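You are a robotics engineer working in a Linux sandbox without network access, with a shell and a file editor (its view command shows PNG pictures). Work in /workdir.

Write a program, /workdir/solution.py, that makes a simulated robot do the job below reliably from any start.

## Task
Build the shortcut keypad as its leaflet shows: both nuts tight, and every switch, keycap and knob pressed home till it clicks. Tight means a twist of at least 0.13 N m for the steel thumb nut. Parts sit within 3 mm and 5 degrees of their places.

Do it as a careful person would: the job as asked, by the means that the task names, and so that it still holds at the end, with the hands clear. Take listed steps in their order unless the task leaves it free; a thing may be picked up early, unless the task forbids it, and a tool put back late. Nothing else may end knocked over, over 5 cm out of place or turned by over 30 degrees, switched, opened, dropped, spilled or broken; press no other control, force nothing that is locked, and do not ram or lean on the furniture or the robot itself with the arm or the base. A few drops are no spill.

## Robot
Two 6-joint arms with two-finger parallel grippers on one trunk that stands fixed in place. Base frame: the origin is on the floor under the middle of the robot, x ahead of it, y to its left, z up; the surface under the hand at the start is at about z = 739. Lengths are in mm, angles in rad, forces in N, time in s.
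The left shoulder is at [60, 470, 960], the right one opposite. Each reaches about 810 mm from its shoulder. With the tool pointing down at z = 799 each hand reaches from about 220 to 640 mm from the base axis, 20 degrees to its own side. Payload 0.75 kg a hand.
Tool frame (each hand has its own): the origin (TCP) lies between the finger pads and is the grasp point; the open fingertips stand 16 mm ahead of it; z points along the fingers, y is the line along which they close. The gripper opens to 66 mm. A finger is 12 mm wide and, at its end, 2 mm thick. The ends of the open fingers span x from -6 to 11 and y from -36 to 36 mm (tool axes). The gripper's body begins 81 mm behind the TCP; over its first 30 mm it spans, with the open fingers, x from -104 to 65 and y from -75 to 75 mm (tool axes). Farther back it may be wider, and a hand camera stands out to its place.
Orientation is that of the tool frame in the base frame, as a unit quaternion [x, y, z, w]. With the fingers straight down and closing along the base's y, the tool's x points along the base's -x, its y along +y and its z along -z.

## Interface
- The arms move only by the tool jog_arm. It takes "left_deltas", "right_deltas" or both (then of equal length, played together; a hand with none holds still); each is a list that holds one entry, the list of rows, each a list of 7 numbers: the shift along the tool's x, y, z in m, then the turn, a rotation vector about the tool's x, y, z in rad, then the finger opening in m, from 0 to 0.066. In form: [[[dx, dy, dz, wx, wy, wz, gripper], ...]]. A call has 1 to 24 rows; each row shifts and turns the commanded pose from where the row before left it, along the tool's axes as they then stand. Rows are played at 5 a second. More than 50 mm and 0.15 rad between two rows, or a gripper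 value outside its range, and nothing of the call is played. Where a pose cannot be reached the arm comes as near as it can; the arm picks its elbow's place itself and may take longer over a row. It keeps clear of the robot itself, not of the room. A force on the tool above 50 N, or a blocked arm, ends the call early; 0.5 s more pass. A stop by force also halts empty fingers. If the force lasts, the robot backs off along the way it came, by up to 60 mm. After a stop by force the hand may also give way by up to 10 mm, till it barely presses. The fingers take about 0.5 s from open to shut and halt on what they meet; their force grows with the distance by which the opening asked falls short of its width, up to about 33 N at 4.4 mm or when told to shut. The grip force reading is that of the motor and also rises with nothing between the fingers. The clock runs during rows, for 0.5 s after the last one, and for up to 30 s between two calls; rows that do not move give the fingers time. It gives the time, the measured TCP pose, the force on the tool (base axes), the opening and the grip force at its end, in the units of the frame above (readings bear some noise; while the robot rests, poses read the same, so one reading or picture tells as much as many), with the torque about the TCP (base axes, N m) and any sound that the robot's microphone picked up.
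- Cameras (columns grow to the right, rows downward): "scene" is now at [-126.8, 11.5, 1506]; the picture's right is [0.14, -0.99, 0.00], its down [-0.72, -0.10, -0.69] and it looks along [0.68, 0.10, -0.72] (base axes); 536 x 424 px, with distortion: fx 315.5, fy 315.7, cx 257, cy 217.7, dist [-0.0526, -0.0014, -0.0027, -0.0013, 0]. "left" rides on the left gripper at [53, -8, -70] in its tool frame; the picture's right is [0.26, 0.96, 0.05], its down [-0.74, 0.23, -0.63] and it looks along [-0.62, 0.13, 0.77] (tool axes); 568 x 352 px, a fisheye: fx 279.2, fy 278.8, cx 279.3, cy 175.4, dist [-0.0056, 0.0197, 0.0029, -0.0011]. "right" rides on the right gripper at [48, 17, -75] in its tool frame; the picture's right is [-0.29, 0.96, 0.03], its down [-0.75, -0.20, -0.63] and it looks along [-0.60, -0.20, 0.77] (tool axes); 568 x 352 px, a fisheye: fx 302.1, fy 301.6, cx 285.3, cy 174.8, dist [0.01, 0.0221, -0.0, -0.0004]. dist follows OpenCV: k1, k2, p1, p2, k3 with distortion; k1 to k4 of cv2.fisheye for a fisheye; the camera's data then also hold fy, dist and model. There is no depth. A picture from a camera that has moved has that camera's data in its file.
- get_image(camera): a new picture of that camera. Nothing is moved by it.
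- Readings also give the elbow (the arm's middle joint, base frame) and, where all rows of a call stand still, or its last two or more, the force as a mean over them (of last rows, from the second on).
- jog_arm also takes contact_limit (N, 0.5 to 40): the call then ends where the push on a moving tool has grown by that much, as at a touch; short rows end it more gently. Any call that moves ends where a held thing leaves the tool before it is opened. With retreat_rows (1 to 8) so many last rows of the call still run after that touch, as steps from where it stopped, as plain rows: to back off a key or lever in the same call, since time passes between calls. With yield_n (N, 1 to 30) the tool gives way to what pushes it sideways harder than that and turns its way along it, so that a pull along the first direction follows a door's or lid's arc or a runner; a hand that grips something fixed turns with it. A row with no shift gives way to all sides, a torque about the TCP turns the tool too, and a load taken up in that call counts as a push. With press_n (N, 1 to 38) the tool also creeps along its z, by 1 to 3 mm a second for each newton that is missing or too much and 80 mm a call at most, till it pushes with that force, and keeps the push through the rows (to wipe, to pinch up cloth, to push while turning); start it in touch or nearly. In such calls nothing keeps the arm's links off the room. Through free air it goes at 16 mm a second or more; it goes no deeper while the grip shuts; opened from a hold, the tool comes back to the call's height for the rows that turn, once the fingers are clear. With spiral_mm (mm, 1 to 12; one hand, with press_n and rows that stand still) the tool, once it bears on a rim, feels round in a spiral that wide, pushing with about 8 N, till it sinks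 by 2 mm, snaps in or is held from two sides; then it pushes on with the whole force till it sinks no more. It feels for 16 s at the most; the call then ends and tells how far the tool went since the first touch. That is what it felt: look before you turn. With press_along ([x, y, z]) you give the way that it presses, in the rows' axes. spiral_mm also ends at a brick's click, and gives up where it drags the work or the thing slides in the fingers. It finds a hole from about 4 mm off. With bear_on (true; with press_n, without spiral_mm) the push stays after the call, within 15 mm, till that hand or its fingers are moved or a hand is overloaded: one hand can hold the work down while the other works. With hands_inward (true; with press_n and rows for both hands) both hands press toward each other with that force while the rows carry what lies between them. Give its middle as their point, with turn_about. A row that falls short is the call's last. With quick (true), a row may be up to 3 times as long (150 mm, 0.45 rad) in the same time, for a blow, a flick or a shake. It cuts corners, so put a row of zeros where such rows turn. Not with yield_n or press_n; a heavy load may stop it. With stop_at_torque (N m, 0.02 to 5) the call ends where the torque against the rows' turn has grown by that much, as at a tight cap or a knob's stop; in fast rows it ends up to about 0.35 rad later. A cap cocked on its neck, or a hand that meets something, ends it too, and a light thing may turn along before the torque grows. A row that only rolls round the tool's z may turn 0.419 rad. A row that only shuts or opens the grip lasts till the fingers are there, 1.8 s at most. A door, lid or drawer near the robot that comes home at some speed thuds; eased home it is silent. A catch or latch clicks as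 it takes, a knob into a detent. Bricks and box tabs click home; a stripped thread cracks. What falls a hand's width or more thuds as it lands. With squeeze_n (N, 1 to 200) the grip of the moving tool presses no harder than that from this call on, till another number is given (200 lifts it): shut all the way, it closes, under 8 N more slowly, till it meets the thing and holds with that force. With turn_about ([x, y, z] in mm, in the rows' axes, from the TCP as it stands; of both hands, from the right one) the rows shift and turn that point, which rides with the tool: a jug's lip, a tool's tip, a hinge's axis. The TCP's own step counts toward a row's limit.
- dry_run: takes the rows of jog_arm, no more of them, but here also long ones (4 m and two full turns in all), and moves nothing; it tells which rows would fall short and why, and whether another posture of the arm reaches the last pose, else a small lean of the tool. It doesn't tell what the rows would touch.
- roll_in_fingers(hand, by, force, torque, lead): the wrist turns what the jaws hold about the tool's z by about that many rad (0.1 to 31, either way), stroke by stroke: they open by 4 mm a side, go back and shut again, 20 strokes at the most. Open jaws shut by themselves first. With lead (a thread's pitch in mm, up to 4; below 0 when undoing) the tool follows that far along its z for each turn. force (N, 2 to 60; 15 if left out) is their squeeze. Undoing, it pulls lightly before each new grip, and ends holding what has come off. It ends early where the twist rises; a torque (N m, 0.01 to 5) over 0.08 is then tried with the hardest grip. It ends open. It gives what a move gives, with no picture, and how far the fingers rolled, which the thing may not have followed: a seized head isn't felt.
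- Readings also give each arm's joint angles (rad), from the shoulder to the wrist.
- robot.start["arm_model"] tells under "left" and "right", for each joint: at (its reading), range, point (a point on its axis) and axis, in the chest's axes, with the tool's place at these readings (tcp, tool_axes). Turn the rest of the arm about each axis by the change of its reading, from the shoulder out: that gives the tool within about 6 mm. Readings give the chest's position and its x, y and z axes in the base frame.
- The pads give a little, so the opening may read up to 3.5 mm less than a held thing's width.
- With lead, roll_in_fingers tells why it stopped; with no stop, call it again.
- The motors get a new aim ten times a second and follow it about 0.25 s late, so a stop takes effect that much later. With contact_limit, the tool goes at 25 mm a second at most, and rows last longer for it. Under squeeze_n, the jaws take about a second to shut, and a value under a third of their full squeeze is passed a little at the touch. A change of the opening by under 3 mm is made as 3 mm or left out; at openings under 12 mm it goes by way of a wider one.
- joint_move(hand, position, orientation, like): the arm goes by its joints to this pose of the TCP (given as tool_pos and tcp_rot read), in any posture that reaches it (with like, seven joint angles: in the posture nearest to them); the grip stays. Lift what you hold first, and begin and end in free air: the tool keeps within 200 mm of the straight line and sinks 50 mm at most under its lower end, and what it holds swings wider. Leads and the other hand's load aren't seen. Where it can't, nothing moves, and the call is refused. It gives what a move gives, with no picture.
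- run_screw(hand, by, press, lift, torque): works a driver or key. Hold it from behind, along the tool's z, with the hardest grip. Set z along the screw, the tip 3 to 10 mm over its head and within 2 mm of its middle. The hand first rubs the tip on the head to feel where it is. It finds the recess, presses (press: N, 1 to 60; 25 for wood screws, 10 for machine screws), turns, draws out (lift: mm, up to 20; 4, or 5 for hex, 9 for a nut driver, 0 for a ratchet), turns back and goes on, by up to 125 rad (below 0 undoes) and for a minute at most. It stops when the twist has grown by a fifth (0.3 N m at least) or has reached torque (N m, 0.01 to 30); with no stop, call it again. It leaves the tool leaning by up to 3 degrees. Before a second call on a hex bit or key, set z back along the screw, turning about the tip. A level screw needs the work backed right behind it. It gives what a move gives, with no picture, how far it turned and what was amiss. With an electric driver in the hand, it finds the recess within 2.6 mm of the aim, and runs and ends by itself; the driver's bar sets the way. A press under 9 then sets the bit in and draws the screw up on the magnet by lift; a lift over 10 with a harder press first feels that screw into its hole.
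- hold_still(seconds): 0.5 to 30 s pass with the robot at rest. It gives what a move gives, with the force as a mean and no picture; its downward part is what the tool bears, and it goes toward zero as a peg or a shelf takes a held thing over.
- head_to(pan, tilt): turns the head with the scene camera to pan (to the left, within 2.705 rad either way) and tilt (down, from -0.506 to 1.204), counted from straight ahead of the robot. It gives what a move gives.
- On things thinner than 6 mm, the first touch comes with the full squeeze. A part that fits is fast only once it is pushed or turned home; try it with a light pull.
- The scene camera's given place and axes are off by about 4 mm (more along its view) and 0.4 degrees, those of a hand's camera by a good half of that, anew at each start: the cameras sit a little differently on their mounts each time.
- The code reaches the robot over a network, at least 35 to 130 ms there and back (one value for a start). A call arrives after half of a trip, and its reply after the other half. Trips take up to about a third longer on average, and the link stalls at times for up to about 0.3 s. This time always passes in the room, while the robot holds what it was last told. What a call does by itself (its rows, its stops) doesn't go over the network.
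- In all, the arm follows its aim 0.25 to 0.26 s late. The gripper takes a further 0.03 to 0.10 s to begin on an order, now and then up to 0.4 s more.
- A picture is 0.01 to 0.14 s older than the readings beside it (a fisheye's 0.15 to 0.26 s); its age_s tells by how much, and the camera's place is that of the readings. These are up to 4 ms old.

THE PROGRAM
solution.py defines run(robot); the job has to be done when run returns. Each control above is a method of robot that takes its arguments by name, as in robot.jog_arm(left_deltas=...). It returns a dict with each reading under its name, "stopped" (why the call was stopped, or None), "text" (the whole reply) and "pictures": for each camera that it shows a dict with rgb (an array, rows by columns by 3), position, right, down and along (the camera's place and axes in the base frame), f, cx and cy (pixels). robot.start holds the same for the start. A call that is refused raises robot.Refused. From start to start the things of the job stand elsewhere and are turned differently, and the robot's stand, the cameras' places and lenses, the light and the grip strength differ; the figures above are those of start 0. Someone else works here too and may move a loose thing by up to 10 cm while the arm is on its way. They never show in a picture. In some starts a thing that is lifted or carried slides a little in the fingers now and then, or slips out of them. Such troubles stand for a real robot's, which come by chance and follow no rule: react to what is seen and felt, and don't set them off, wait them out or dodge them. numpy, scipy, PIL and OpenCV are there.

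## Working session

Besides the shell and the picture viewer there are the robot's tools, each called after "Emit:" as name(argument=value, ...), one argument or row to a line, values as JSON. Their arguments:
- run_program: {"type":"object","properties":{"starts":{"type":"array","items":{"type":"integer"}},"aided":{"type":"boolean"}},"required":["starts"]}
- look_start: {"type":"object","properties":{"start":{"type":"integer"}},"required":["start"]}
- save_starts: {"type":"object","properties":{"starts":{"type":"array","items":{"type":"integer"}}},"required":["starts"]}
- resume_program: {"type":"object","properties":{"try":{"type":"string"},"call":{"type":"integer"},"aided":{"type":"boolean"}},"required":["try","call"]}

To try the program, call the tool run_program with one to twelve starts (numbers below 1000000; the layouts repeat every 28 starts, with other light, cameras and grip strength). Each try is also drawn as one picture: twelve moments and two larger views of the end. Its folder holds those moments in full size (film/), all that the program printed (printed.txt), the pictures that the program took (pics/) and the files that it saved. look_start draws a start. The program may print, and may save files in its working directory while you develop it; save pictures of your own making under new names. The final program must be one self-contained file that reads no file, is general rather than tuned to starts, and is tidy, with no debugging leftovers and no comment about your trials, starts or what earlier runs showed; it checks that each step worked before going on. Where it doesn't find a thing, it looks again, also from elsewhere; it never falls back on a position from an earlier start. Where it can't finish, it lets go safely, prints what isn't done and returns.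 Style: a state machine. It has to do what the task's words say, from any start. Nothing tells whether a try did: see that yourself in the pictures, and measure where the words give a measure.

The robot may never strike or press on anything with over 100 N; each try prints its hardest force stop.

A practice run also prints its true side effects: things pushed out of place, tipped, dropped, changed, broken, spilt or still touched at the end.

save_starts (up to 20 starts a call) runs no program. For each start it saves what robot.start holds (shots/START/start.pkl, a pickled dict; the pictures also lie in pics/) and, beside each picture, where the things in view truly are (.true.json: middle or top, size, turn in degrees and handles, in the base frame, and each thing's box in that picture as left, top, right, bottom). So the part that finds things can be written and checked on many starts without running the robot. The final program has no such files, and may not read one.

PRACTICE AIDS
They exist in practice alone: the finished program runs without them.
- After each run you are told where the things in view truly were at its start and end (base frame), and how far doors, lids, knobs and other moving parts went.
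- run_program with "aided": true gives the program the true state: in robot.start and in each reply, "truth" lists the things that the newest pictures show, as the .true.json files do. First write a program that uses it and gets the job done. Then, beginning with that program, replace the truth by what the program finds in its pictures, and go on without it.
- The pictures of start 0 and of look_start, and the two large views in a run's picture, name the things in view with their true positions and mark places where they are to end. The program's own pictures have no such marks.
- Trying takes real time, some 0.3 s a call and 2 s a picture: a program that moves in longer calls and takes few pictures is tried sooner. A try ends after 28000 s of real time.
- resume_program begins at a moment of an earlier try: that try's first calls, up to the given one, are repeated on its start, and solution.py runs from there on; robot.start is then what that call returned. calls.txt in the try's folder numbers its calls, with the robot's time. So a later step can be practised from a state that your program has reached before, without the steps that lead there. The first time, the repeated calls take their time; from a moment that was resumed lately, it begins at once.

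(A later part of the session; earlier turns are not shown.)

```bash
cd /workdir && wc -l src/* dev/* && cat src/a_geometry.py src/b_arm.py
```

```text
  119 src/a_geometry.py
  285 src/b_arm.py
   89 src/c_shapes.py
   77 src/d_parts.py
  137 src/e_vision.py
   38 src/e_vision2.py
   86 src/f_things.py
   44 src/g_cell.py
   38 dev/an_true.py
   30 dev/biasfit.py
   35 dev/cal13.py
   20 dev/ex1.py
   13 dev/ex10.py
   32 dev/ex11.py
   14 dev/ex2.py
   31 dev/ex3.py
   31 dev/ex4.py
   16 dev/ex5.py
   38 dev/ex6.py
   24 dev/ex7.py
   15 dev/ex8.py
   16 dev/ex9.py
   44 dev/ex_base.py
   80 dev/exlib.py
   39 dev/fitdims.py
   43 dev/geo.py
   36 dev/harness.py
   25 dev/kin.py
   32 dev/lib.py
    2 dev/mk.sh
   13 dev/mont.py
   31 dev/off.py
   22 dev/plot.py
   25 dev/rec.py
   31 dev/shapes0.py
   19 dev/show.py
   13 dev/t_head.py
   26 dev/util.py
   72 dev/vis0.py
 1781 total
"""Builds the shortcut keypad from its leaflet with two soft arms and their cameras.

Lengths are in mm, angles in rad, poses are 4 x 4 matrices in the base frame.
"""
import itertools

import cv2
import numpy as np
from scipy.linalg import block_diag
from scipy.optimize import linear_sum_assignment
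from scipy.spatial.transform import Rotation

# ---------------------------------------------------------------- geometry

UP = np.array([0.0, 0.0, 1.0])
TOOL_DOWN = np.diag([-1.0, 1.0, -1.0])


def rot(vector):
    return cv2.Rodrigues(np.asarray(vector, float))[0]


def rot_z(angle):
    return rot([0.0, 0.0, angle])


def rotvec(matrix):
    axis = 0.5 * np.array([matrix[2, 1] - matrix[1, 2], matrix[0, 2] - matrix[2, 0], matrix[1, 0] - matrix[0, 1]])
    sine, cosine = norm(axis), 0.5 * (np.trace(matrix[:3, :3]) - 1)
    if cosine < -0.99:
        return Rotation.from_matrix(matrix[:3, :3]).as_rotvec()
    return axis * (np.arctan2(sine, cosine) / sine if sine > 1e-12 else 1.0)


def pose(rotation=None, position=(0, 0, 0)):
    result = np.eye(4)
    if rotation is not None:
        result[:3, :3] = rotation
    result[:3, 3] = position
    return result


def small_pose(six):
    return pose(rot(six[3:]), six[:3])


def pose_vector(frame):
    return np.r_[frame[:3, 3], rotvec(frame)]


def inverse(frame):
    return pose(frame[:3, :3].T, -frame[:3, :3].T @ frame[:3, 3])


def apply(frame, points):
    return np.asarray(points, float) @ frame[:3, :3].T + frame[:3, 3]


def shifted(frame, shift):
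    return pose(frame[:3, :3], frame[:3, 3] + shift)


def raised(frame, height):
    return shifted(frame, UP * height)


def turned_about(frame, point, vector):
    turn = rot(vector)
    return pose(turn, point - turn @ point) @ frame


def norm(vectors):
    return np.linalg.norm(vectors, axis=-1)


def unit(vectors):
    return vectors / np.maximum(norm(vectors), 1e-12)[..., None]


def wrap(angle, period=2 * np.pi):
    return (angle + period / 2) % period - period / 2


def heading(vector):
    return np.arctan2(vector[1], vector[0])


def yaw_of(frame):
    return heading(frame[:3, 0])


def tilt_of(frame):
    return np.arccos(np.clip(frame[2, 2], -1, 1))


def level(position, yaw):
    return pose(rot_z(yaw), position)


def hand(yaw, lean=0.0):
    """The tool's rotation when its camera faces along yaw and its fingers lean that way from straight down."""
    return rot_z(yaw) @ rot([0.0, -lean, 0.0]) @ TOOL_DOWN


def placed(rotation, own_point, point):
    """The pose with this rotation that puts a point of its own on the given one."""
    return pose(rotation, point - rotation @ np.asarray(own_point, float))


def swing_between(first, second):
    return unit(np.cross(first, second)) * np.arccos(np.clip(first @ second, -1, 1))


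def derivative(function, steps):
    """The value of a function of a change, at no change, and its Jacobian there."""
    value = function(np.zeros(len(steps)))
    return value, np.stack([(function(step) - value) / step.sum() for step in np.diag(steps)], -1)


# ---------------------------------------------------------------- estimation

class Estimate:
    """One Kalman filter for the parts' scale, the arms' errors and the things' poses."""

    def __init__(self):
        self.covariance = np.zeros((0, 0))
        self.owners = []
        self.scale = 0.97
        self.block = self.add(self, [0.04])

    def add(self, owner, sigmas):
        self.covariance = block_diag(self.covariance, np.diag(np.square(sigmas)))
        self.owners.append(owner)
        return np.arange(len(self.covariance) - len(sigmas), len(self.covariance))

    def correct(self, change):
        self.scale *= 1 + change[0]

    def loosen(self, block, sigmas, kept=1.0):
        """Keeps only a share of what ties these values to the rest, and adds doubt to them."""
        self.covariance[block] *= kept
        self.covariance[:, block] *= kept
        self.covariance[block, block] += np.square(sigmas)

    def spread(self, jacobian):
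        return jacobian @ self.covariance @ jacobian.T

    def update(self, jacobian, missing, before, after):
        """Brings a function of the state to a measured value, as its covariance shrinks from before to after."""
        gain = np.linalg.solve(before, jacobian @ self.covariance).T
        self.covariance -= gain @ (before - after) @ gain.T
        self.covariance = (self.covariance + self.covariance.T) / 2
        for _ in range(2):
            change = gain @ missing()
            for owner in self.owners:
                owner.correct(change[owner.block])


# ---------------------------------------------------------------- arms

JOINTS = [0, 1, 3, 4, 5, 6]
WRIST = 200.0          # from the wrist's centre to the TCP
REACH = 594.0          # from the shoulder to the wrist's centre, with the elbow still bent
WIDE = 66.0
FULL_GRIP = 200


class Trouble(Exception):
    """A step did not work out; the state machine decides how to go on."""


class Chain:
    """The kinematics of one arm."""

    def __init__(self, model, chest):
        self.zero = np.array(model["at"])[JOINTS]
        self.limits = np.array(model["range"])[JOINTS]
        self.points = np.array(model["point"])[JOINTS] + chest
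        self.axes = unit(np.array(model["axis"])[JOINTS])
        self.tool = pose(Rotation.from_matrix(np.array(model["tool_axes"]).T).as_matrix(), model["tcp"] + chest)
        self.shoulder = self.points[1]
        self.sign = np.sign(self.shoulder[1])

    def forward(self, joints):
        """The tool's pose and its Jacobian."""
        turn, shift = np.eye(3), np.zeros(3)
        axes, points = np.empty((6, 3)), np.empty((6, 3))
        for i in range(6):
            axes[i], points[i] = turn @ self.axes[i], turn @ self.points[i] + shift
            turn = turn @ rot(self.axes[i] * (joints[i] - self.zero[i]))
            shift = points[i] - turn @ self.points[i]
        tool = pose(turn, shift) @ self.tool
        return tool, np.vstack([np.cross(axes, tool[:3, 3] - points).T, axes.T])

    def solve(self, target, joints):
        """The joint angles for a pose, starting from the given ones."""
        weights = np.array([1, 1, 1, WRIST, WRIST, WRIST])
        for _ in range(40):
            tool, jacobian = self.forward(joints)
            error = weights * np.r_[target[:3, 3] - tool[:3, 3], rotvec(target[:3, :3] @ tool[:3, :3].T)]
            if np.abs(error).max() < 0.01:
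                break
            jacobian = jacobian * weights[:, None]
            step = np.linalg.solve(jacobian.T @ jacobian + 4 * np.eye(6), jacobian.T @ error)
            joints = joints + step * min(1.0, 0.4 / np.abs(step).max())
        return joints

    def to_wrist(self, tool):
        return tool[:3, 3] - WRIST * tool[:3, 2] - self.shoulder

    def unfold(self, tool):
        """A pose's swing from straight down, the bearing of its wrist, and its yaw counted from that bearing."""
        swing, bearing = swing_between(-UP, tool[:3, 2]), heading(self.to_wrist(tool))
        return swing, bearing, wrap(heading(-rot(-swing) @ tool[:3, 0]) - bearing)

    def between(self, start, end, step, ease=False):
        """Poses along the straight line, turning the way round that the wrist allows."""
        ends = []
        for tool in (start, end):
            swing, bearing, roll = self.unfold(tool)
            ends.append(np.r_[tool[:3, 3], swing, bearing + roll])
        change = ends[1] - ends[0]
        length, left, stride = max(norm(change[:3]), 250 * norm(change[3:]), 1e-6), [0.0], 1.5 if ease else step
        while left[-1] + 1.2 * min(stride, step) < length:
            left.append(left[-1] + min(stride, step))
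            stride *= 2.4
        return [pose(rot(at[3:6]) @ hand(at[6]), at[:3]) for at in ends[1] - np.outer(left[::-1], change / length)]

    def pulled_in(self, tool):
        """The pose, shifted level toward the shoulder if it is too far out."""
        wrist = self.to_wrist(tool)
        excess = norm(wrist[:2]) - np.sqrt((REACH + 3) ** 2 - wrist[2] ** 2)
        return shifted(tool, -unit(wrist * [1, 1, 0]) * max(excess, 0))

    def reaches(self, tool, reach=REACH):
        _, bearing, roll = self.unfold(tool)
        wrist = self.to_wrist(tool)
        if norm(wrist) > reach or norm(wrist[:2]) < 130 or abs(roll) > 2.85 or abs(bearing) > 1.7:
            return False
        joints = self.solve(tool, np.array([-self.sign * bearing, 0.3, 1.5, 0.0, 1.3, self.sign * roll]))
        return 0.35 < joints[4] < 2.0 and abs(joints[3]) < 1.4 and abs(joints[5]) < 2.8 and joints[2] < 2.9


class Arm:
    """One arm, steered by its true pose. Its joints stick, so the command has to lead them by their slack."""

    SLACK = np.array([2.4, 15.5, 6.5, 2.2, 3.8, 2.5]) * 1e-3
    DROOP = np.array([0.0, 25.0, 14.0, 0.0, 0.0, 0.0]) * 1e-3
    STIFFNESS = np.array([43, 265, 227, 78, 37, 10.4]) * 1e3       # N mm a radian
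    TRIMMING = [1, 3, 4, 5]        # the joints that make small corrections
    OFFSET, SAG, DRIFT, MOUNT = np.arange(24).reshape(4, 6)
    DOUBT = np.r_[np.array([20, 20, 20, 50, 35, 45, 0, 10, 6, 12, 6, 0, 0.6, 0.6, 0.8, 1.5, 1.2, 1.2]) * 1e-3,
                  2.0, 2.0, 3.0, 0.004, 0.004, 0.004]

    def __init__(self, robot, side, estimate):
        self.robot, self.side, self.estimate = robot, side, estimate
        self.chain = Chain(robot.start["arm_model"][side], np.round(robot.start["chest position"]))
        self.errors = np.zeros(24)
        self.block = estimate.add(self, self.DOUBT)
        self.note(robot.start)
        self.bracket = inverse(self.read_pose) @ camera_pose(robot.start["pictures"][side])
        self.believe(self.joints - 0.8 * self.droop(self.joints))
        self.last_seen_from = self.joints
        self.opening = WIDE
        self.load = None

    def correct(self, change):
        self.errors = self.errors + change

    def note(self, reply):
        side = self.side
        self.reply = reply
        self.read_pose = pose(Rotation.from_quat(reply[side + "_tcp_rot"]).as_matrix(), reply[side + "_tool_pos"])
        self.joints = self.chain.solve(self.read_pose, np.array(reply[side + "_joint angles"])[JOINTS])
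        self.gap = reply[side + "_finger_gap"]
        self.force = np.array(reply[side + "_contact_force"])

    def note_picture(self, picture):
        """The small errors that depend on the posture fade as the arm moves on."""
        self.joints = self.chain.solve(camera_pose(picture) @ inverse(self.bracket), self.joints)
        kept = np.exp(-0.005 - norm(self.joints - self.last_seen_from) / 0.8)
        self.errors[self.DRIFT] *= kept
        self.estimate.loosen(self.block[self.DRIFT], self.DOUBT[self.DRIFT] * np.sqrt(1 - kept ** 2), kept)
        self.last_seen_from = self.joints

    def levers(self, joints):
        return -self.chain.forward(joints)[1][2] / 500

    def joint_error(self, joints):
        return self.errors[self.OFFSET] + self.errors[self.DRIFT] + self.errors[self.SAG] * self.levers(joints)

    def true_forward(self, joints):
        return self.chain.forward(joints + self.joint_error(joints))

    @property
    def tool(self):
        return self.true_forward(self.joints)[0]

    @property
    def mount(self):
        return self.bracket @ small_pose(self.errors[self.MOUNT])

    def droop(self, joints):
        return self.DROOP * self.levers(joints)

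    def believe(self, aim, learning=0.3):
        """The robot doesn't tell its commanded pose; this sets where it is taken to be."""
        self.aim, self.command, self.learning = aim, self.chain.forward(aim)[0], learning

    def rows_to(self, aim, opening):
        """The rows that bring the command to these joint angles."""
        step = pose_vector(inverse(self.command) @ self.chain.forward(aim)[0]) * (aim is not self.aim)
        if norm(step[:3]) > 48 or norm(step[3:]) > 0.145:
            return self.rows_to((self.aim + aim) / 2, opening) + self.rows_to(aim, opening)
        step = np.r_[step[:3].round(1), step[3:].round(4)]
        self.command, self.aim, self.opening = self.command @ small_pose(step), aim, float(np.clip(opening, 0, WIDE))
        return [[*(step[:3] / 1000).tolist(), *step[3:].tolist(), self.opening / 1000]]

    def send(self, rows, **options):
        """Plays the rows; gives the reason of a stop."""
        for first in range(0, len(rows), 24):
            self.note(self.robot.jog_arm(**{self.side + "_deltas": [rows[first:first + 24]]}, **options))
            if self.reply["stopped"]:
                self.believe(self.joints - 0.5 * self.droop(self.joints), 1.0)
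                break
        return self.reply["stopped"]

    def play(self, aims, opening=None, **options):
        opening = self.opening if opening is None else opening
        return self.send([row for aim in aims for row in self.rows_to(aim, opening)], **options)

    def roll_rows(self, angle, opening, step=0.41):
        """The rows that roll the tool about its z, which the last joint does alone."""
        count = max(1, int(np.ceil(abs(angle) / step)))
        turn, self.opening = round(angle / count, 4), opening
        self.believe(self.chain.solve(self.command @ pose(rot_z(count * turn)),
                                      self.aim - np.eye(6)[5] * self.chain.sign * count * turn), self.learning)
        return [[0, 0, 0, 0, 0, turn, opening / 1000]] * count

    def move(self, *targets, step=30.0, opening=None, free=True, **options):
        """Goes through the poses on straight lines. In free air, what the joints end up short by is learnt."""
        joints, start, aims, lead = self.joints, self.tool, [], np.zeros(6)
        for target in targets:
            for tool in self.chain.between(start, target, step, target is targets[-1]):
                true = self.chain.solve(tool, joints + self.joint_error(joints))
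                last, joints = joints, true - self.joint_error(true)
                lead = np.clip(lead + (joints - last) / 0.002, -1, 1)
                aims.append(joints - self.droop(joints) + lead * self.SLACK)
            start = target
        stopped = self.play(aims + aims[-1:], opening, **options)
        if free and not stopped:
            self.believe(self.aim + self.learning * (self.joints - joints))
        return stopped

    def miss(self, target, point):
        """How far a point of the tool is from where the target pose has it, and the turn about z that is missing."""
        tool = self.tool
        return np.r_[apply(target, point) - apply(tool, point), rotvec(target[:3, :3] @ tool[:3, :3].T)[2]]

    def motion(self, point):
        """The Jacobian of a point of the tool."""
        tool, motion = self.true_forward(self.joints)
        motion[:3] += np.cross(motion[3:].T, tool[:3, :3] @ point).T
        return motion

    def trim(self, point):
        """The joint steps that make up for each part of a miss."""
        steps = np.zeros((6, 4))
        steps[self.TRIMMING] = np.linalg.inv(self.motion(point)[[0, 1, 2, 5]][:, self.TRIMMING])
        return steps

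    def settle(self, target, point=None, aside=0.7, height=1.0, tries=6):
        """Trims the pose with as few joints as will do."""
        point = PINCH if point is None else point
        for _ in range(tries):
            miss = self.miss(target, point)
            if norm(miss[:2]) < aside and abs(miss[2]) < height:
                return True
            miss[2] *= abs(miss[2]) > 0.7 * height
            step = self.trim(point) @ miss
            step[1] *= miss[2] != 0
            aim = self.joints + step - self.droop(self.joints) + np.clip(step / [1, 5e-4, 1, 2e-3, 2e-3, 2e-3], -1, 1) * self.SLACK
            wanted = self.joints + step
            if self.play([aim, aim]):
                return False
            self.believe(self.aim + 0.4 * (self.joints - wanted) * (np.abs(step) > 5e-4))
        return False

    def bearing_down(self, target, point, force):
        """The aim with which a point of the tool, at its place in the target pose, pushes straight down."""
        joints = self.joints + self.trim(point) @ self.miss(target, point)
        torques = -self.motion(point)[2] * force
        return joints - self.droop(joints) + torques / self.STIFFNESS + np.clip(torques / 200, -1, 1) * self.SLACK

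    def grip(self, opening, rows=1, **options):
        self.play([self.aim] * rows, opening, **options)
        return self.gap


def camera_pose(picture):
    axes = np.stack([picture["right"], picture["down"], picture["along"]], 1)
    return pose(Rotation.from_matrix(axes).as_matrix(), picture["position"])
```

```bash
cd /workdir && cat src/c_shapes.py src/d_parts.py
```

```text
# ---------------------------------------------------------------- shapes

class Shape:
    """Points along a thing's edges, with the two faces that meet there, and the convex solids that can hide them."""

    def __init__(self, points, tangents, faces, solids=()):
        self.points, self.tangents, self.faces, self.solids = points, tangents, faces, list(solids)

    def moved(self, frame):
        turn, shift = frame[:3, :3].T, frame[:3, 3]
        return Shape(self.points @ turn + shift, self.tangents @ turn, self.faces @ turn,
                     [planes @ np.linalg.inv(frame) for planes in self.solids])

    def at(self, *position):
        return self.moved(pose(position=position))

    def hides(self, points, eye, margin=-0.08):
        hidden = np.zeros(len(points), bool)
        for planes in self.solids:
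            here = points @ planes[:, :3].T + planes[:, 3] - margin
            rise = planes[:, :3] @ eye + planes[:, 3] - margin - here
            crossing = -here / np.where(np.abs(rise) < 1e-9, 1e-9, rise)
            hidden |= np.where(rise <= -1e-9, crossing, 0).max(1, initial=0) < np.where(rise > -1e-9, crossing, 1).min(1)
        return hidden

    def facing(self, eye):
        return np.einsum("nfk,nk->nf", self.faces, unit(eye - self.points))

    def outline_from(self, eye, lowest):
        kept = (self.facing(eye).prod(1) < 0) & (self.points[:, 2] > lowest)
        return Shape(self.points[kept], self.tangents[kept], self.faces[kept])

    def seen_from(self, eye):
        """The points and tangents of the outlines and creases that show from there."""
        facing = self.facing(eye)
        crease = np.einsum("nk,nk->n", self.faces[:, 0], self.faces[:, 1])
        shown = (facing.max(1) > 0) & ((facing.min(1) <= 0) | (crease > 0.999) | (crease < 0.75) & (facing.min(1) > 0.15))
        shown[shown] = ~self.hides(self.points[shown], eye)
        return self.points[shown], self.tangents[shown]


def union(*shapes):
    return Shape(*(np.concatenate([getattr(shape, name) for shape in shapes]) for name in ("points", "tangents", "faces")),
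                 [solid for shape in shapes for solid in shape.solids])


def edges(starts, ends, faces, step, solids=()):
    counts = np.maximum(1, np.round(norm(ends - starts) / step)).astype(int)
    edge = np.repeat(np.arange(len(counts)), counts)
    share = np.concatenate([(np.arange(count) + 0.5) / count for count in counts])[:, None]
    return Shape(starts[edge] + share * (ends - starts)[edge], unit(ends - starts)[edge], faces[edge], solids)


def solid(*rings, step=1.2):
    """The convex solid over outlines that are stacked from the bottom up."""
    rings = np.array(rings, float)
    onward = np.roll(rings, -1, 1)
    sides = unit(np.cross(onward[1:] - rings[1:] + onward[:-1] - rings[:-1], rings[1:] - rings[:-1]))
    lid = np.broadcast_to(UP, sides[:1].shape)
    stack = np.concatenate([-lid, sides, lid])
    faces = np.concatenate([np.stack([stack[:-1], stack[1:]], 2), np.stack([np.roll(sides, 1, 1), sides], 2)])
    planes = np.concatenate([sides, -(sides * rings[:-1]).sum(2, keepdims=True)], 2).reshape(-1, 4)
    planes = np.vstack([planes, [0, 0, -1, rings[0, 0, 2]], [0, 0, 1, -rings[-1, 0, 2]]])
    return edges(np.concatenate([rings, rings[:-1]]).reshape(-1, 3), np.concatenate([onward, rings[1:]]).reshape(-1, 3),
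                 faces.reshape(-1, 2, 3), step, [planes])


def mark(ring, step=1.2):
    """The rim of a hole or of a print on a top face."""
    return edges(ring, np.roll(ring, -1, 0), np.broadcast_to(UP, (len(ring), 2, 3)), step)


def oblong(length, width, z, x=0.0, y=0.0):
    return np.array([[1, -1, 0], [1, 1, 0], [-1, 1, 0], [-1, -1, 0]]) * [length / 2, width / 2, 0] + [x, y, z]


def square(width, z, x=0.0, y=0.0):
    return oblong(width, width, z, x, y)


def circle(diameter, z, x=0.0, y=0.0, corners=12):
    angles = np.arange(corners) * 2 * np.pi / corners
    return np.stack([np.cos(angles), np.sin(angles), 0 * angles], 1) * diameter / 2 / np.cos(np.pi / corners) + [x, y, z]


def cylinder(diameter, bottom, top, x=0.0, y=0.0, corners=12, step=2.5):
    return solid(circle(diameter, bottom, x, y, corners), circle(diameter, top, x, y, corners), step=step)


# ---------------------------------------------------------------- the kit, at its nominal size

STUDS = np.array([[x, 12.0] for x in (-100, 100)])
SHAFTS = np.array([[x, 16.0] for x in (-36, 36)])
KEYS = np.array([[x, -16.0] for x in range(-72, 73, 24)])
PLATE_TOP = 24.6


def base_shape():
    rounding = ((3.5, 0), (1.3, 0.65), (0, 1.75), (0, 12.25), (1.3, 13.35), (3.5, 14))
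    return union(solid(*(oblong(235.6 - inset, 67.6 - inset, z) for inset, z in rounding), step=4),
                 mark(oblong(200, 5.2, 34, y=7), 8).moved(pose(rot([np.pi / 2, 0, 0]))),
                 *(union(cylinder(12, 14, 18, *at, step=5), cylinder(3.4, 18, 29.7, *at, 9, 6)) for at in STUDS),
                 *(cylinder(5.9, 14, 18, x, y, 9, 5) for x in (-84, -12, 12, 84) for y in (-25, 25)))


def circuit_board_shape():
    encoder = union(solid(square(10.8, 1.6), square(10.8, 6.2), step=4), cylinder(8.8, 6.2, 9.3, corners=9, step=4),
                    cylinder(4.8, 9.3, 20.9, corners=9, step=3))
    return union(solid(oblong(224, 58.1, 0.4), oblong(224, 58.1, 1.6), step=4), *(encoder.at(*at, 0) for at in SHAFTS),
                 *(mark(circle(3.7, 1.6, *at, 8), 3) for at in (*KEYS, *STUDS)))


def plate_holes():
    return union(*(mark(square(13.8, 5, *at), 3.5) for at in KEYS), *(mark(square(12.8, 5, *at), 3.5) for at in SHAFTS))


def plate_shape():
    return union(solid(oblong(224, 58.1, 0), oblong(224, 58.1, 5), step=5), plate_holes(),
                 *(mark(circle(3.7, 5, *at, 8), 3) for at in STUDS))


def switch_shape():
    return union(solid(square(13.7, 3.9), square(13.7, 7.8), step=1.6), solid(square(15.65, 7.8), square(11.9, 14.3)),
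                 solid(square(5.6, 14.3), square(5.6, 17.6)), mark(circle(2.4, 17.6, corners=8)))


def keycap_shape():
    return solid(square(18.1, 0), square(18.1, 1.8), square(14.85, 9.5))


def nut_shape():
    return union(cylinder(15, 0, 9.9, corners=32, step=2.5), mark(circle(3.9, 9.9, corners=16)))


def knob_shape():
    return solid(circle(17.1, 0, corners=32), circle(16.2, 15, corners=32), step=1.5)


PINCH = np.array([3.8, 0.0, 15.7])     # midway between the fingertips, in the tool's frame


def finger_pair(gap, sections):
    """Two mirrored solids over cross sections (z, x from, x to, y from, y to), y counted from the pad."""
    return union(*(solid(*(oblong(x1 - x0, y1 - y0, z, (x0 + x1) / 2, side * (gap + y0 + y1) / 2)
                           for z, x0, x1, y0, y1 in sections), step=1.5) for side in (-1, 1)))


FINGERTIP = ((-14, -11.4, 14.8, 2.7, 14.3), (15.7, -1.1, 8.8, 0, 1.6))
FINGER_SHANK = ((-62, -28, 25, 6, 36), (-14, -11.4, 14.8, 2.7, 14.3))
FINGER_ROOT = ((-75, -30, 21, 12, 42), (-46, -20, 21, 12, 40), (-34, -15, 18, 12, 33))


LEAFLET_SLOPE = 1.07
LEAFLET_HEIGHT = 0.71                  # as the next two, in widths of the leaflet
DRAWING_PLACE, DRAWING_SCALE = np.array([0.3167, 0.105, 0.0]), 0.001247


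def leaflet_shape(width):
    """The sheet and its darker pictures, about the middle of its lower edge."""
    slanted = np.array([[-0.146, 0.005, 0], [0.126, -0.054, 0], [0.146, -0.003, 0], [-0.119, 0.054, 0]])
    outlines = (oblong(1, LEAFLET_HEIGHT, 0, y=LEAFLET_HEIGHT / 2), slanted + [-0.321, 0.515, 0],
                slanted * [1, 1.12, 1] + [-0.002, 0.117, 0], slanted * [0.94, 0.82, 1] + [-0.002, 0.543, 0],
                oblong(235.6, 67.6, 0) * DRAWING_SCALE + DRAWING_PLACE)
    return union(*(mark(outline * width, 8) for outline in outlines))
```

```bash
cd /workdir && cat src/e_vision.py src/e_vision2.py src/f_things.py src/g_cell.py
```

```text
# ---------------------------------------------------------------- vision

class View:
    """A picture, with the pose of its camera and the pixels that the hand leaves clear."""

    def __init__(self, picture, arm=None):
        self.lens, self.arm = picture, arm
        self.image = cv2.GaussianBlur(picture["rgb"].astype(np.float32), (0, 0), 0.7)
        self.clear = np.ones(self.image.shape[:2], np.uint8)
        if arm:
            self.joints, self.gap = arm.joints, arm.gap
            self.clear = cv2.circle(0 * self.clear, (round(picture["cx"]), round(picture["cy"])),
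                                    round(1.08 * picture["f"]), 1, -1)

    @property
    def camera(self):
        return self.arm.true_forward(self.joints)[0] @ self.arm.mount if self.arm else camera_pose(self.lens)

    def pixels(self, points):
        """Where points in the camera's frame show."""
        lens, k = self.lens, self.lens["dist"]
        x, y, z = np.moveaxis(points, -1, 0)
        if lens["model"] == "fisheye":
            radius = np.hypot(x, y) + 1e-12
            angle = np.minimum(np.arctan2(radius, z), 1.7)
            gain = angle * np.polyval([*k[3::-1], 1], angle ** 2) / radius
            u, v = x * gain, y * gain
        else:
            x, y = x / z, y / z
            r2 = x * x + y * y
            gain = np.polyval([k[4], k[1], k[0], 1], r2)
            u = x * gain + 2 * k[2] * x * y + k[3] * (r2 + 2 * x * x)
            v = y * gain + 2 * k[3] * x * y + k[2] * (r2 + 2 * y * y)
        return np.stack([lens["f"] * u + lens["cx"], lens["fy"] * v + lens["cy"]], -1)

    def colours(self, pixels):
        return cv2.remap(self.image, pixels.astype(np.float32), None, cv2.INTER_LINEAR)

    def shows(self, pixels):
        return cv2.remap(self.clear, pixels.astype(np.float32), None, cv2.INTER_NEAREST)

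    def cover(self, points, margin=2):
        """Marks what lies behind the convex hull of points in the camera's frame as hidden."""
        hull = cv2.convexHull(self.pixels(points).round().astype(np.int32))
        cv2.fillConvexPoly(self.clear, hull, 0)
        cv2.polylines(self.clear, [hull], True, 0, 2 * margin - 1)

    def flatten(self, plane, half, cell):
        """The picture, and what of it is clear, laid on the xy plane of a pose in the camera's frame."""
        y, x = np.mgrid[-half[1]:half[1] + 1, -half[0]:half[0] + 1] * cell
        pixels = self.pixels(apply(plane, np.stack([x, y, 0 * x], -1)))
        return self.colours(pixels), self.shows(pixels)


def edge_directions(image, clear, faint=5.0):
    """At each pixel the doubled angle of the colour gradient, as a vector that is 1 long on a plain edge."""
    dx, dy = cv2.Sobel(image, -1, 1, 0) / 8, cv2.Sobel(image, -1, 0, 1) / 8
    xx, yy, xy = (np.einsum("ijk,ijk->ij", a, b) for a, b in ((dx, dx), (dy, dy), (dx, dy)))
    weight = cv2.erode(clear, np.ones((3, 3))) / (xx + yy + faint ** 2)
    return cv2.GaussianBlur(np.dstack([xx - yy, 2 * xy]) * weight[..., None], (0, 0), 0.8)


def edge_template(shape, eye, height, cell):
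    """A shape's visible edges as they fall on the level plane at that height: their cells and doubled angles."""
    points, tangents = shape.seen_from(eye)
    flat, onward = ((eye + (p - eye) * (height - eye[2]) / (p[:, 2:] - eye[2]))[:, :2] for p in (points, points + tangents))
    angle = 2 * heading((onward - flat).T)
    return np.round(flat / cell).astype(int), -np.stack([np.cos(angle), np.sin(angle)], 1)


def search(view, shape, guess, radius, cell, yaws, sizes=(1.0,)):
    """The pose near the guess, both in the camera's frame, at which the shape's edges match best, and the score."""
    eye, height = inverse(guess)[:3, 3], np.median(shape.points[:, 2])
    changes = [level((eye[2] - height) * (1 - 1 / size) * unit(eye) / unit(eye)[2], yaw) for size in sizes for yaw in yaws]
    templates = [edge_template(shape.moved(change), eye, height, cell) for change in changes]
    half = np.max([np.abs(cells).max(0) for cells, _ in templates], 0)
    steps = (np.divide(radius, cell) + 1).astype(int)
    directions = edge_directions(*view.flatten(guess @ pose(position=UP * height), half + steps, cell))
    best = (-1.0, guess)
    for change, (cells, angles) in zip(changes, templates):
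        template = np.zeros((*(2 * half[::-1] + 1), 2), np.float32)
        np.add.at(template, tuple((cells + half).T[::-1]), angles / len(cells))
        _, score, _, place = cv2.minMaxLoc(cv2.matchTemplate(directions, template, cv2.TM_CCORR))
        if score > best[0]:
            best = (score, guess @ shifted(change, np.r_[np.subtract(place, steps) * cell, 0]))
    return best


def nearest_edges(view, pixels, along, reach):
    """For each pixel the best edge across its line: the shift to it, how plain it is, and whether all is in view."""
    across = along[:, ::-1] * [1, -1]
    shifts = np.arange(-reach - 1, reach + 1.01, 0.5)
    line = pixels[:, None] + shifts[:, None] * across[:, None]
    profile = sum(view.colours(line + side * along[:, None]) for side in (-1, 0, 1)) / 3
    slope, shifts = norm(profile[:, 2:] - profile[:, :-2]), shifts[2:-2]
    before, here, after = slope[:, :-2], slope[:, 1:-1], slope[:, 2:]
    merit = ((here >= before) & (here > after)) * np.sqrt(here) * np.exp(-0.6 * (shifts / reach) ** 2)
    best = (np.arange(len(pixels)), merit.argmax(1))
    fraction = 0.25 * (before - after)[best] / np.minimum((before - 2 * here + after)[best], -1e-6)
    plain = (merit[best] > 0) * here[best] ** 2 / (here[best] ** 2 + 6.0 ** 2)
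    return across, shifts[best[1]] + fraction * (plain > 0), plain, view.shows(line).min(1) > 0


class Fit:
    """A shape's pose in the camera's frame, drawn onto the picture's edges against a prior."""

    STEPS = np.array([0.01, 0.01, 0.01, 1e-4, 1e-4, 1e-4])

    def __init__(self, view, shape, start, prior, covariance, reaches=(5, 3, 2, 2)):
        stiffness = np.linalg.inv(covariance)
        self.change, self.covariance = pose_vector(inverse(prior) @ start), covariance
        self.pose, self.support, self.in_view = start, 0.0, 0.0
        for reach in reaches:
            points, tangents = shape.seen_from(inverse(self.pose)[:3, 3])
            pixels = view.pixels(apply(self.pose, points))
            along = unit(view.pixels(apply(self.pose, points + 0.2 * tangents)) - pixels)
            across, shifts, plain, shown = nearest_edges(view, pixels, along, reach)
            self.in_view = shown.mean()
            if shown.sum() < 10:
                self.support = 0.0
                return
            worth = plain * shown * min(1.0, 40 / shown.sum()) / 0.5 ** 2

            def misses(step):
                moved = view.pixels(apply(prior @ small_pose(self.change + step), points))
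                return ((moved - pixels) * across).sum(1) - shifts

            for _ in range(3):
                miss, jacobian = derivative(misses, self.STEPS)
                weighted = jacobian.T * worth / (1 + (miss / (0.3 * reach)) ** 2) ** 2
                self.covariance = np.linalg.inv(weighted @ jacobian + stiffness)
                self.change = self.change - self.covariance @ (weighted @ miss + stiffness @ self.change)
            self.pose = prior @ small_pose(self.change)
        self.points, self.hits = points[shown], (plain * np.exp(-0.5 * (misses(0) / 0.7) ** 2))[shown]
        self.support = self.hits.mean()


# ---------------------------------------------------------------- the first look, with the head's camera

def find_boards(picture, bench):
    """Rough poses of the circuit board, the base and the plate; the first two may be off by a half turn."""
    view, poses = View(picture), []
    (red, green, blue), brightness = np.moveaxis(view.image, -1, 0), view.image.max(-1) + 5
    wood = np.median(view.flatten(inverse(view.camera) @ pose(position=[420, 0, bench]), (15, 30), 10)[0].max(-1))
    purple = np.clip((np.minimum(red, blue) - green) / brightness * 6 - 0.4, 0, 1)
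    dark = np.clip(3.0 - 4 * brightness / wood, 0, 1) * (1 - purple)
    pitted = np.clip(3.6 - 4 * brightness / cv2.morphologyEx(brightness, cv2.MORPH_CLOSE, np.ones((1, 9))), 0, 1)
    for likeness, shape, height, turn in ((purple, mark(oblong(224, 58.1, 0), 4), 10, np.pi),
                                          (dark, solid(oblong(235.6, 67.6, 0), oblong(235.6, 67.6, 14), step=4), 0, np.pi),
                                          (pitted, plate_holes(), 12, 2 * np.pi)):
        view.image = np.dstack([40 * likeness] * 3)
        guess = inverse(view.camera) @ pose(position=[440, 0, bench + height])
        score, seen = search(view, shape, guess, (220, 400), 3.2, np.arange(0, turn, 0.045), (0.93, 0.98))
        view.cover(apply(seen, shape.points), 3)
        poses.append((score, scaled_to_height(view.camera, seen, bench + height)[0]))
    return poses


def scaled_to_height(camera, seen, height):
    """The pose and size that look like the seen one, with the origin at that height."""
    size = (height - camera[2, 3]) / (camera[2, :3] @ seen[:3, 3])
    return camera @ pose(seen[:3, :3], seen[:3, 3] * size), size


def find_leaflet(picture, bench, width=440):
    """The pose and width of the leaflet, which leans back behind the work."""
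    view, shape = View(picture), leaflet_shape(width)
    guesses = [level([600, 0, bench], yaw - np.pi / 2) @ pose(rot([LEAFLET_SLOPE, 0, 0])) for yaw in spaced(0.36, 0.06)]
    score, seen = max((search(view, shape, inverse(view.camera) @ guess, (300, 140), 6, [0], 1 + spaced(0.2, 0.025))
                       for guess in guesses), key=lambda found: found[0])
    fit = Fit(view, shape, seen, seen, np.diag(np.square([10, 10, 30, 0.01, 0.04, 0.03])))
    frame, size = scaled_to_height(view.camera, fit.pose, bench)
    return fit.support, frame, width * size


# ---------------------------------------------------------------- things

class Thing:
    """A rigid thing whose pose is estimated: in the base frame or, while a hand holds it, in that tool's frame."""

    MODEL_ERROR = np.array([0.08, 0.08, 0.2, 0.002, 0.002, 0.001])

    def __init__(self, shape, frame, estimate, doubt, holder=None, of_kit=True):
        self.shape, self.frame, self.estimate, self.holder, self.of_kit = shape, frame, estimate, holder, of_kit
        self.block = estimate.add(self, doubt)

    def correct(self, change):
        self.frame = self.frame @ small_pose(change)

    @property
    def pose(self):
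        return self.holder.tool @ self.frame if self.holder else self.frame

    @property
    def scale(self):
        return self.estimate.scale if self.of_kit else 1.0

    def at(self, x, y, z=0.0):
        """The pose of a point of the shape."""
        return self.pose @ pose(position=np.array([x, y, z]) * self.scale)

    def relocate(self, frame, doubt, holder=None):
        self.frame, self.holder = frame, holder
        self.estimate.loosen(self.block, doubt, 0.0)

    def loosen(self, doubt):
        self.estimate.loosen(self.block, doubt)

    def in_camera(self, view):
        """The pose in the camera's frame, in the units of the shape."""
        seen = inverse(view.arm.mount if self.holder else view.camera) @ self.frame
        return pose(seen[:3, :3], seen[:3, 3] / self.scale)

    def sensitivity(self, view):
        """How that pose changes with the estimate."""
        arm, estimate, seen = view.arm, self.estimate, self.in_camera(view)
        turn, place = seen[:3, :3].T, seen[:3, 3]
        by_camera = -np.block([[turn / self.scale, turn @ np.cross(place, np.eye(3))], [np.zeros((3, 3)), turn]])
        jacobian = np.zeros((6, len(estimate.covariance)))
        jacobian[:, self.block] = np.diag([1 / self.scale] * 3 + [1] * 3)
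        jacobian[:3, estimate.block[0]] = -turn @ place * self.of_kit
        jacobian[:, arm.block[arm.MOUNT]] = by_camera
        if not self.holder:
            tool, motion = arm.true_forward(view.joints)
            camera = tool @ arm.mount
            motion[:3] += np.cross(motion[3:].T, camera[:3, 3] - tool[:3, 3]).T
            by_joints = by_camera @ np.kron(np.eye(2), camera[:3, :3].T) @ motion
            jacobian[:, arm.block[:18]] = np.hstack([by_joints, by_joints * arm.levers(view.joints), by_joints])
        return jacobian

    def fit(self, view):
        """Looks for the thing as far round its expected place as the doubt about it goes."""
        expected = self.in_camera(view)
        prior = self.estimate.spread(self.sensitivity(view)) + np.diag(self.MODEL_ERROR ** 2)
        doubt, distance, extent = np.sqrt(np.diag(prior)), norm(expected[:3, 3]), norm(self.shape.points[:, :2]).max()
        cell, start = max(distance / view.lens["f"], extent / 120), expected
        if view.shows(view.pixels(apply(expected, self.shape.points))[None]).mean() > 0.2:
            yaws = spaced(min(3 * doubt[5], 0.3), 2.5 * cell / extent)
            sizes = 1 + spaced(min(2 * doubt[2] / distance, 0.15), 4 * cell / extent)
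            start = search(view, self.shape, expected, min(2 + 3 * norm(doubt[:3]), 70), cell, yaws, sizes)[1]
        fit = Fit(view, self.shape, start, expected, prior, (9, 6, 4, 3, 2, 2) if doubt[3:5].max() > 0.015 else (4, 3, 2, 2))
        fit.prior, fit.surprise = prior, np.sqrt(fit.change @ np.linalg.solve(prior, fit.change))
        return fit

    def accept(self, view, fit):
        self.estimate.update(self.sensitivity(view), lambda: pose_vector(inverse(self.in_camera(view)) @ fit.pose),
                             fit.prior, fit.covariance)

    def track(self, view, support=0.45, in_view=0.25):
        """Takes the picture in if it shows the thing plainly, about where it is expected."""
        fit = self.fit(view)
        seen = fit.support > support and fit.in_view > in_view and fit.surprise < 6
        if seen:
            self.accept(view, fit)
        return seen


def spaced(limit, step):
    return np.arange(-round(limit / step), round(limit / step) + 1) * step


# ---------------------------------------------------------------- the workplace

class Cell:
    """The robot and what it knows of its workplace."""

    CRUISE = 72.0      # the fingertips' height over the bench on their way

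    def __init__(self, robot):
        self.robot = robot
        self.estimate = Estimate()
        self.arms = [Arm(robot, side, self.estimate) for side in ("left", "right")]
        self.keypad = self.circuit_board = self.plate = None

    @property
    def bench(self):
        return self.keypad.frame[2, 3]

    def look(self, arm, at_fingers=False):
        picture = self.robot.get_image(camera=arm.side)["pictures"][arm.side]
        arm.note_picture(picture)
        view = View(picture, arm)
        if at_fingers:
            tips = finger_pair(arm.gap, FINGERTIP).outline_from(arm.mount[:3, 3], FINGERTIP[0][0] + 0.5)
            Thing(tips, pose(), self.estimate, [0.15, 0.15, 0.3, 0.002, 0.002, 0.002], arm, False).track(view)
        for sections in (FINGERTIP, FINGER_SHANK, FINGER_ROOT):
            for points in np.split(finger_pair(arm.gap, sections).points, 2):
                view.cover(apply(inverse(arm.mount), points))
        return view

    def cruising(self, arm, tool):
        return arm.chain.pulled_in(raised(tool, max(0.0, self.bench + self.CRUISE - apply(tool, PINCH)[2])))

    def travel(self, arm, target, **options):
        for other in self.arms:
            if other is not arm:
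                self.park(other)
        return arm.move(self.cruising(arm, arm.tool), self.cruising(arm, target), target, **options)

    def park(self, arm):
        home = pose(hand(0.0), [300, arm.chain.sign * 470, 900])
        if norm(arm.tool[:3, 3] - home[:3, 3]) > 60:
            arm.move(arm.chain.pulled_in(raised(arm.tool, max(0.0, 860 - arm.tool[2, 3]))), home, step=40)
```

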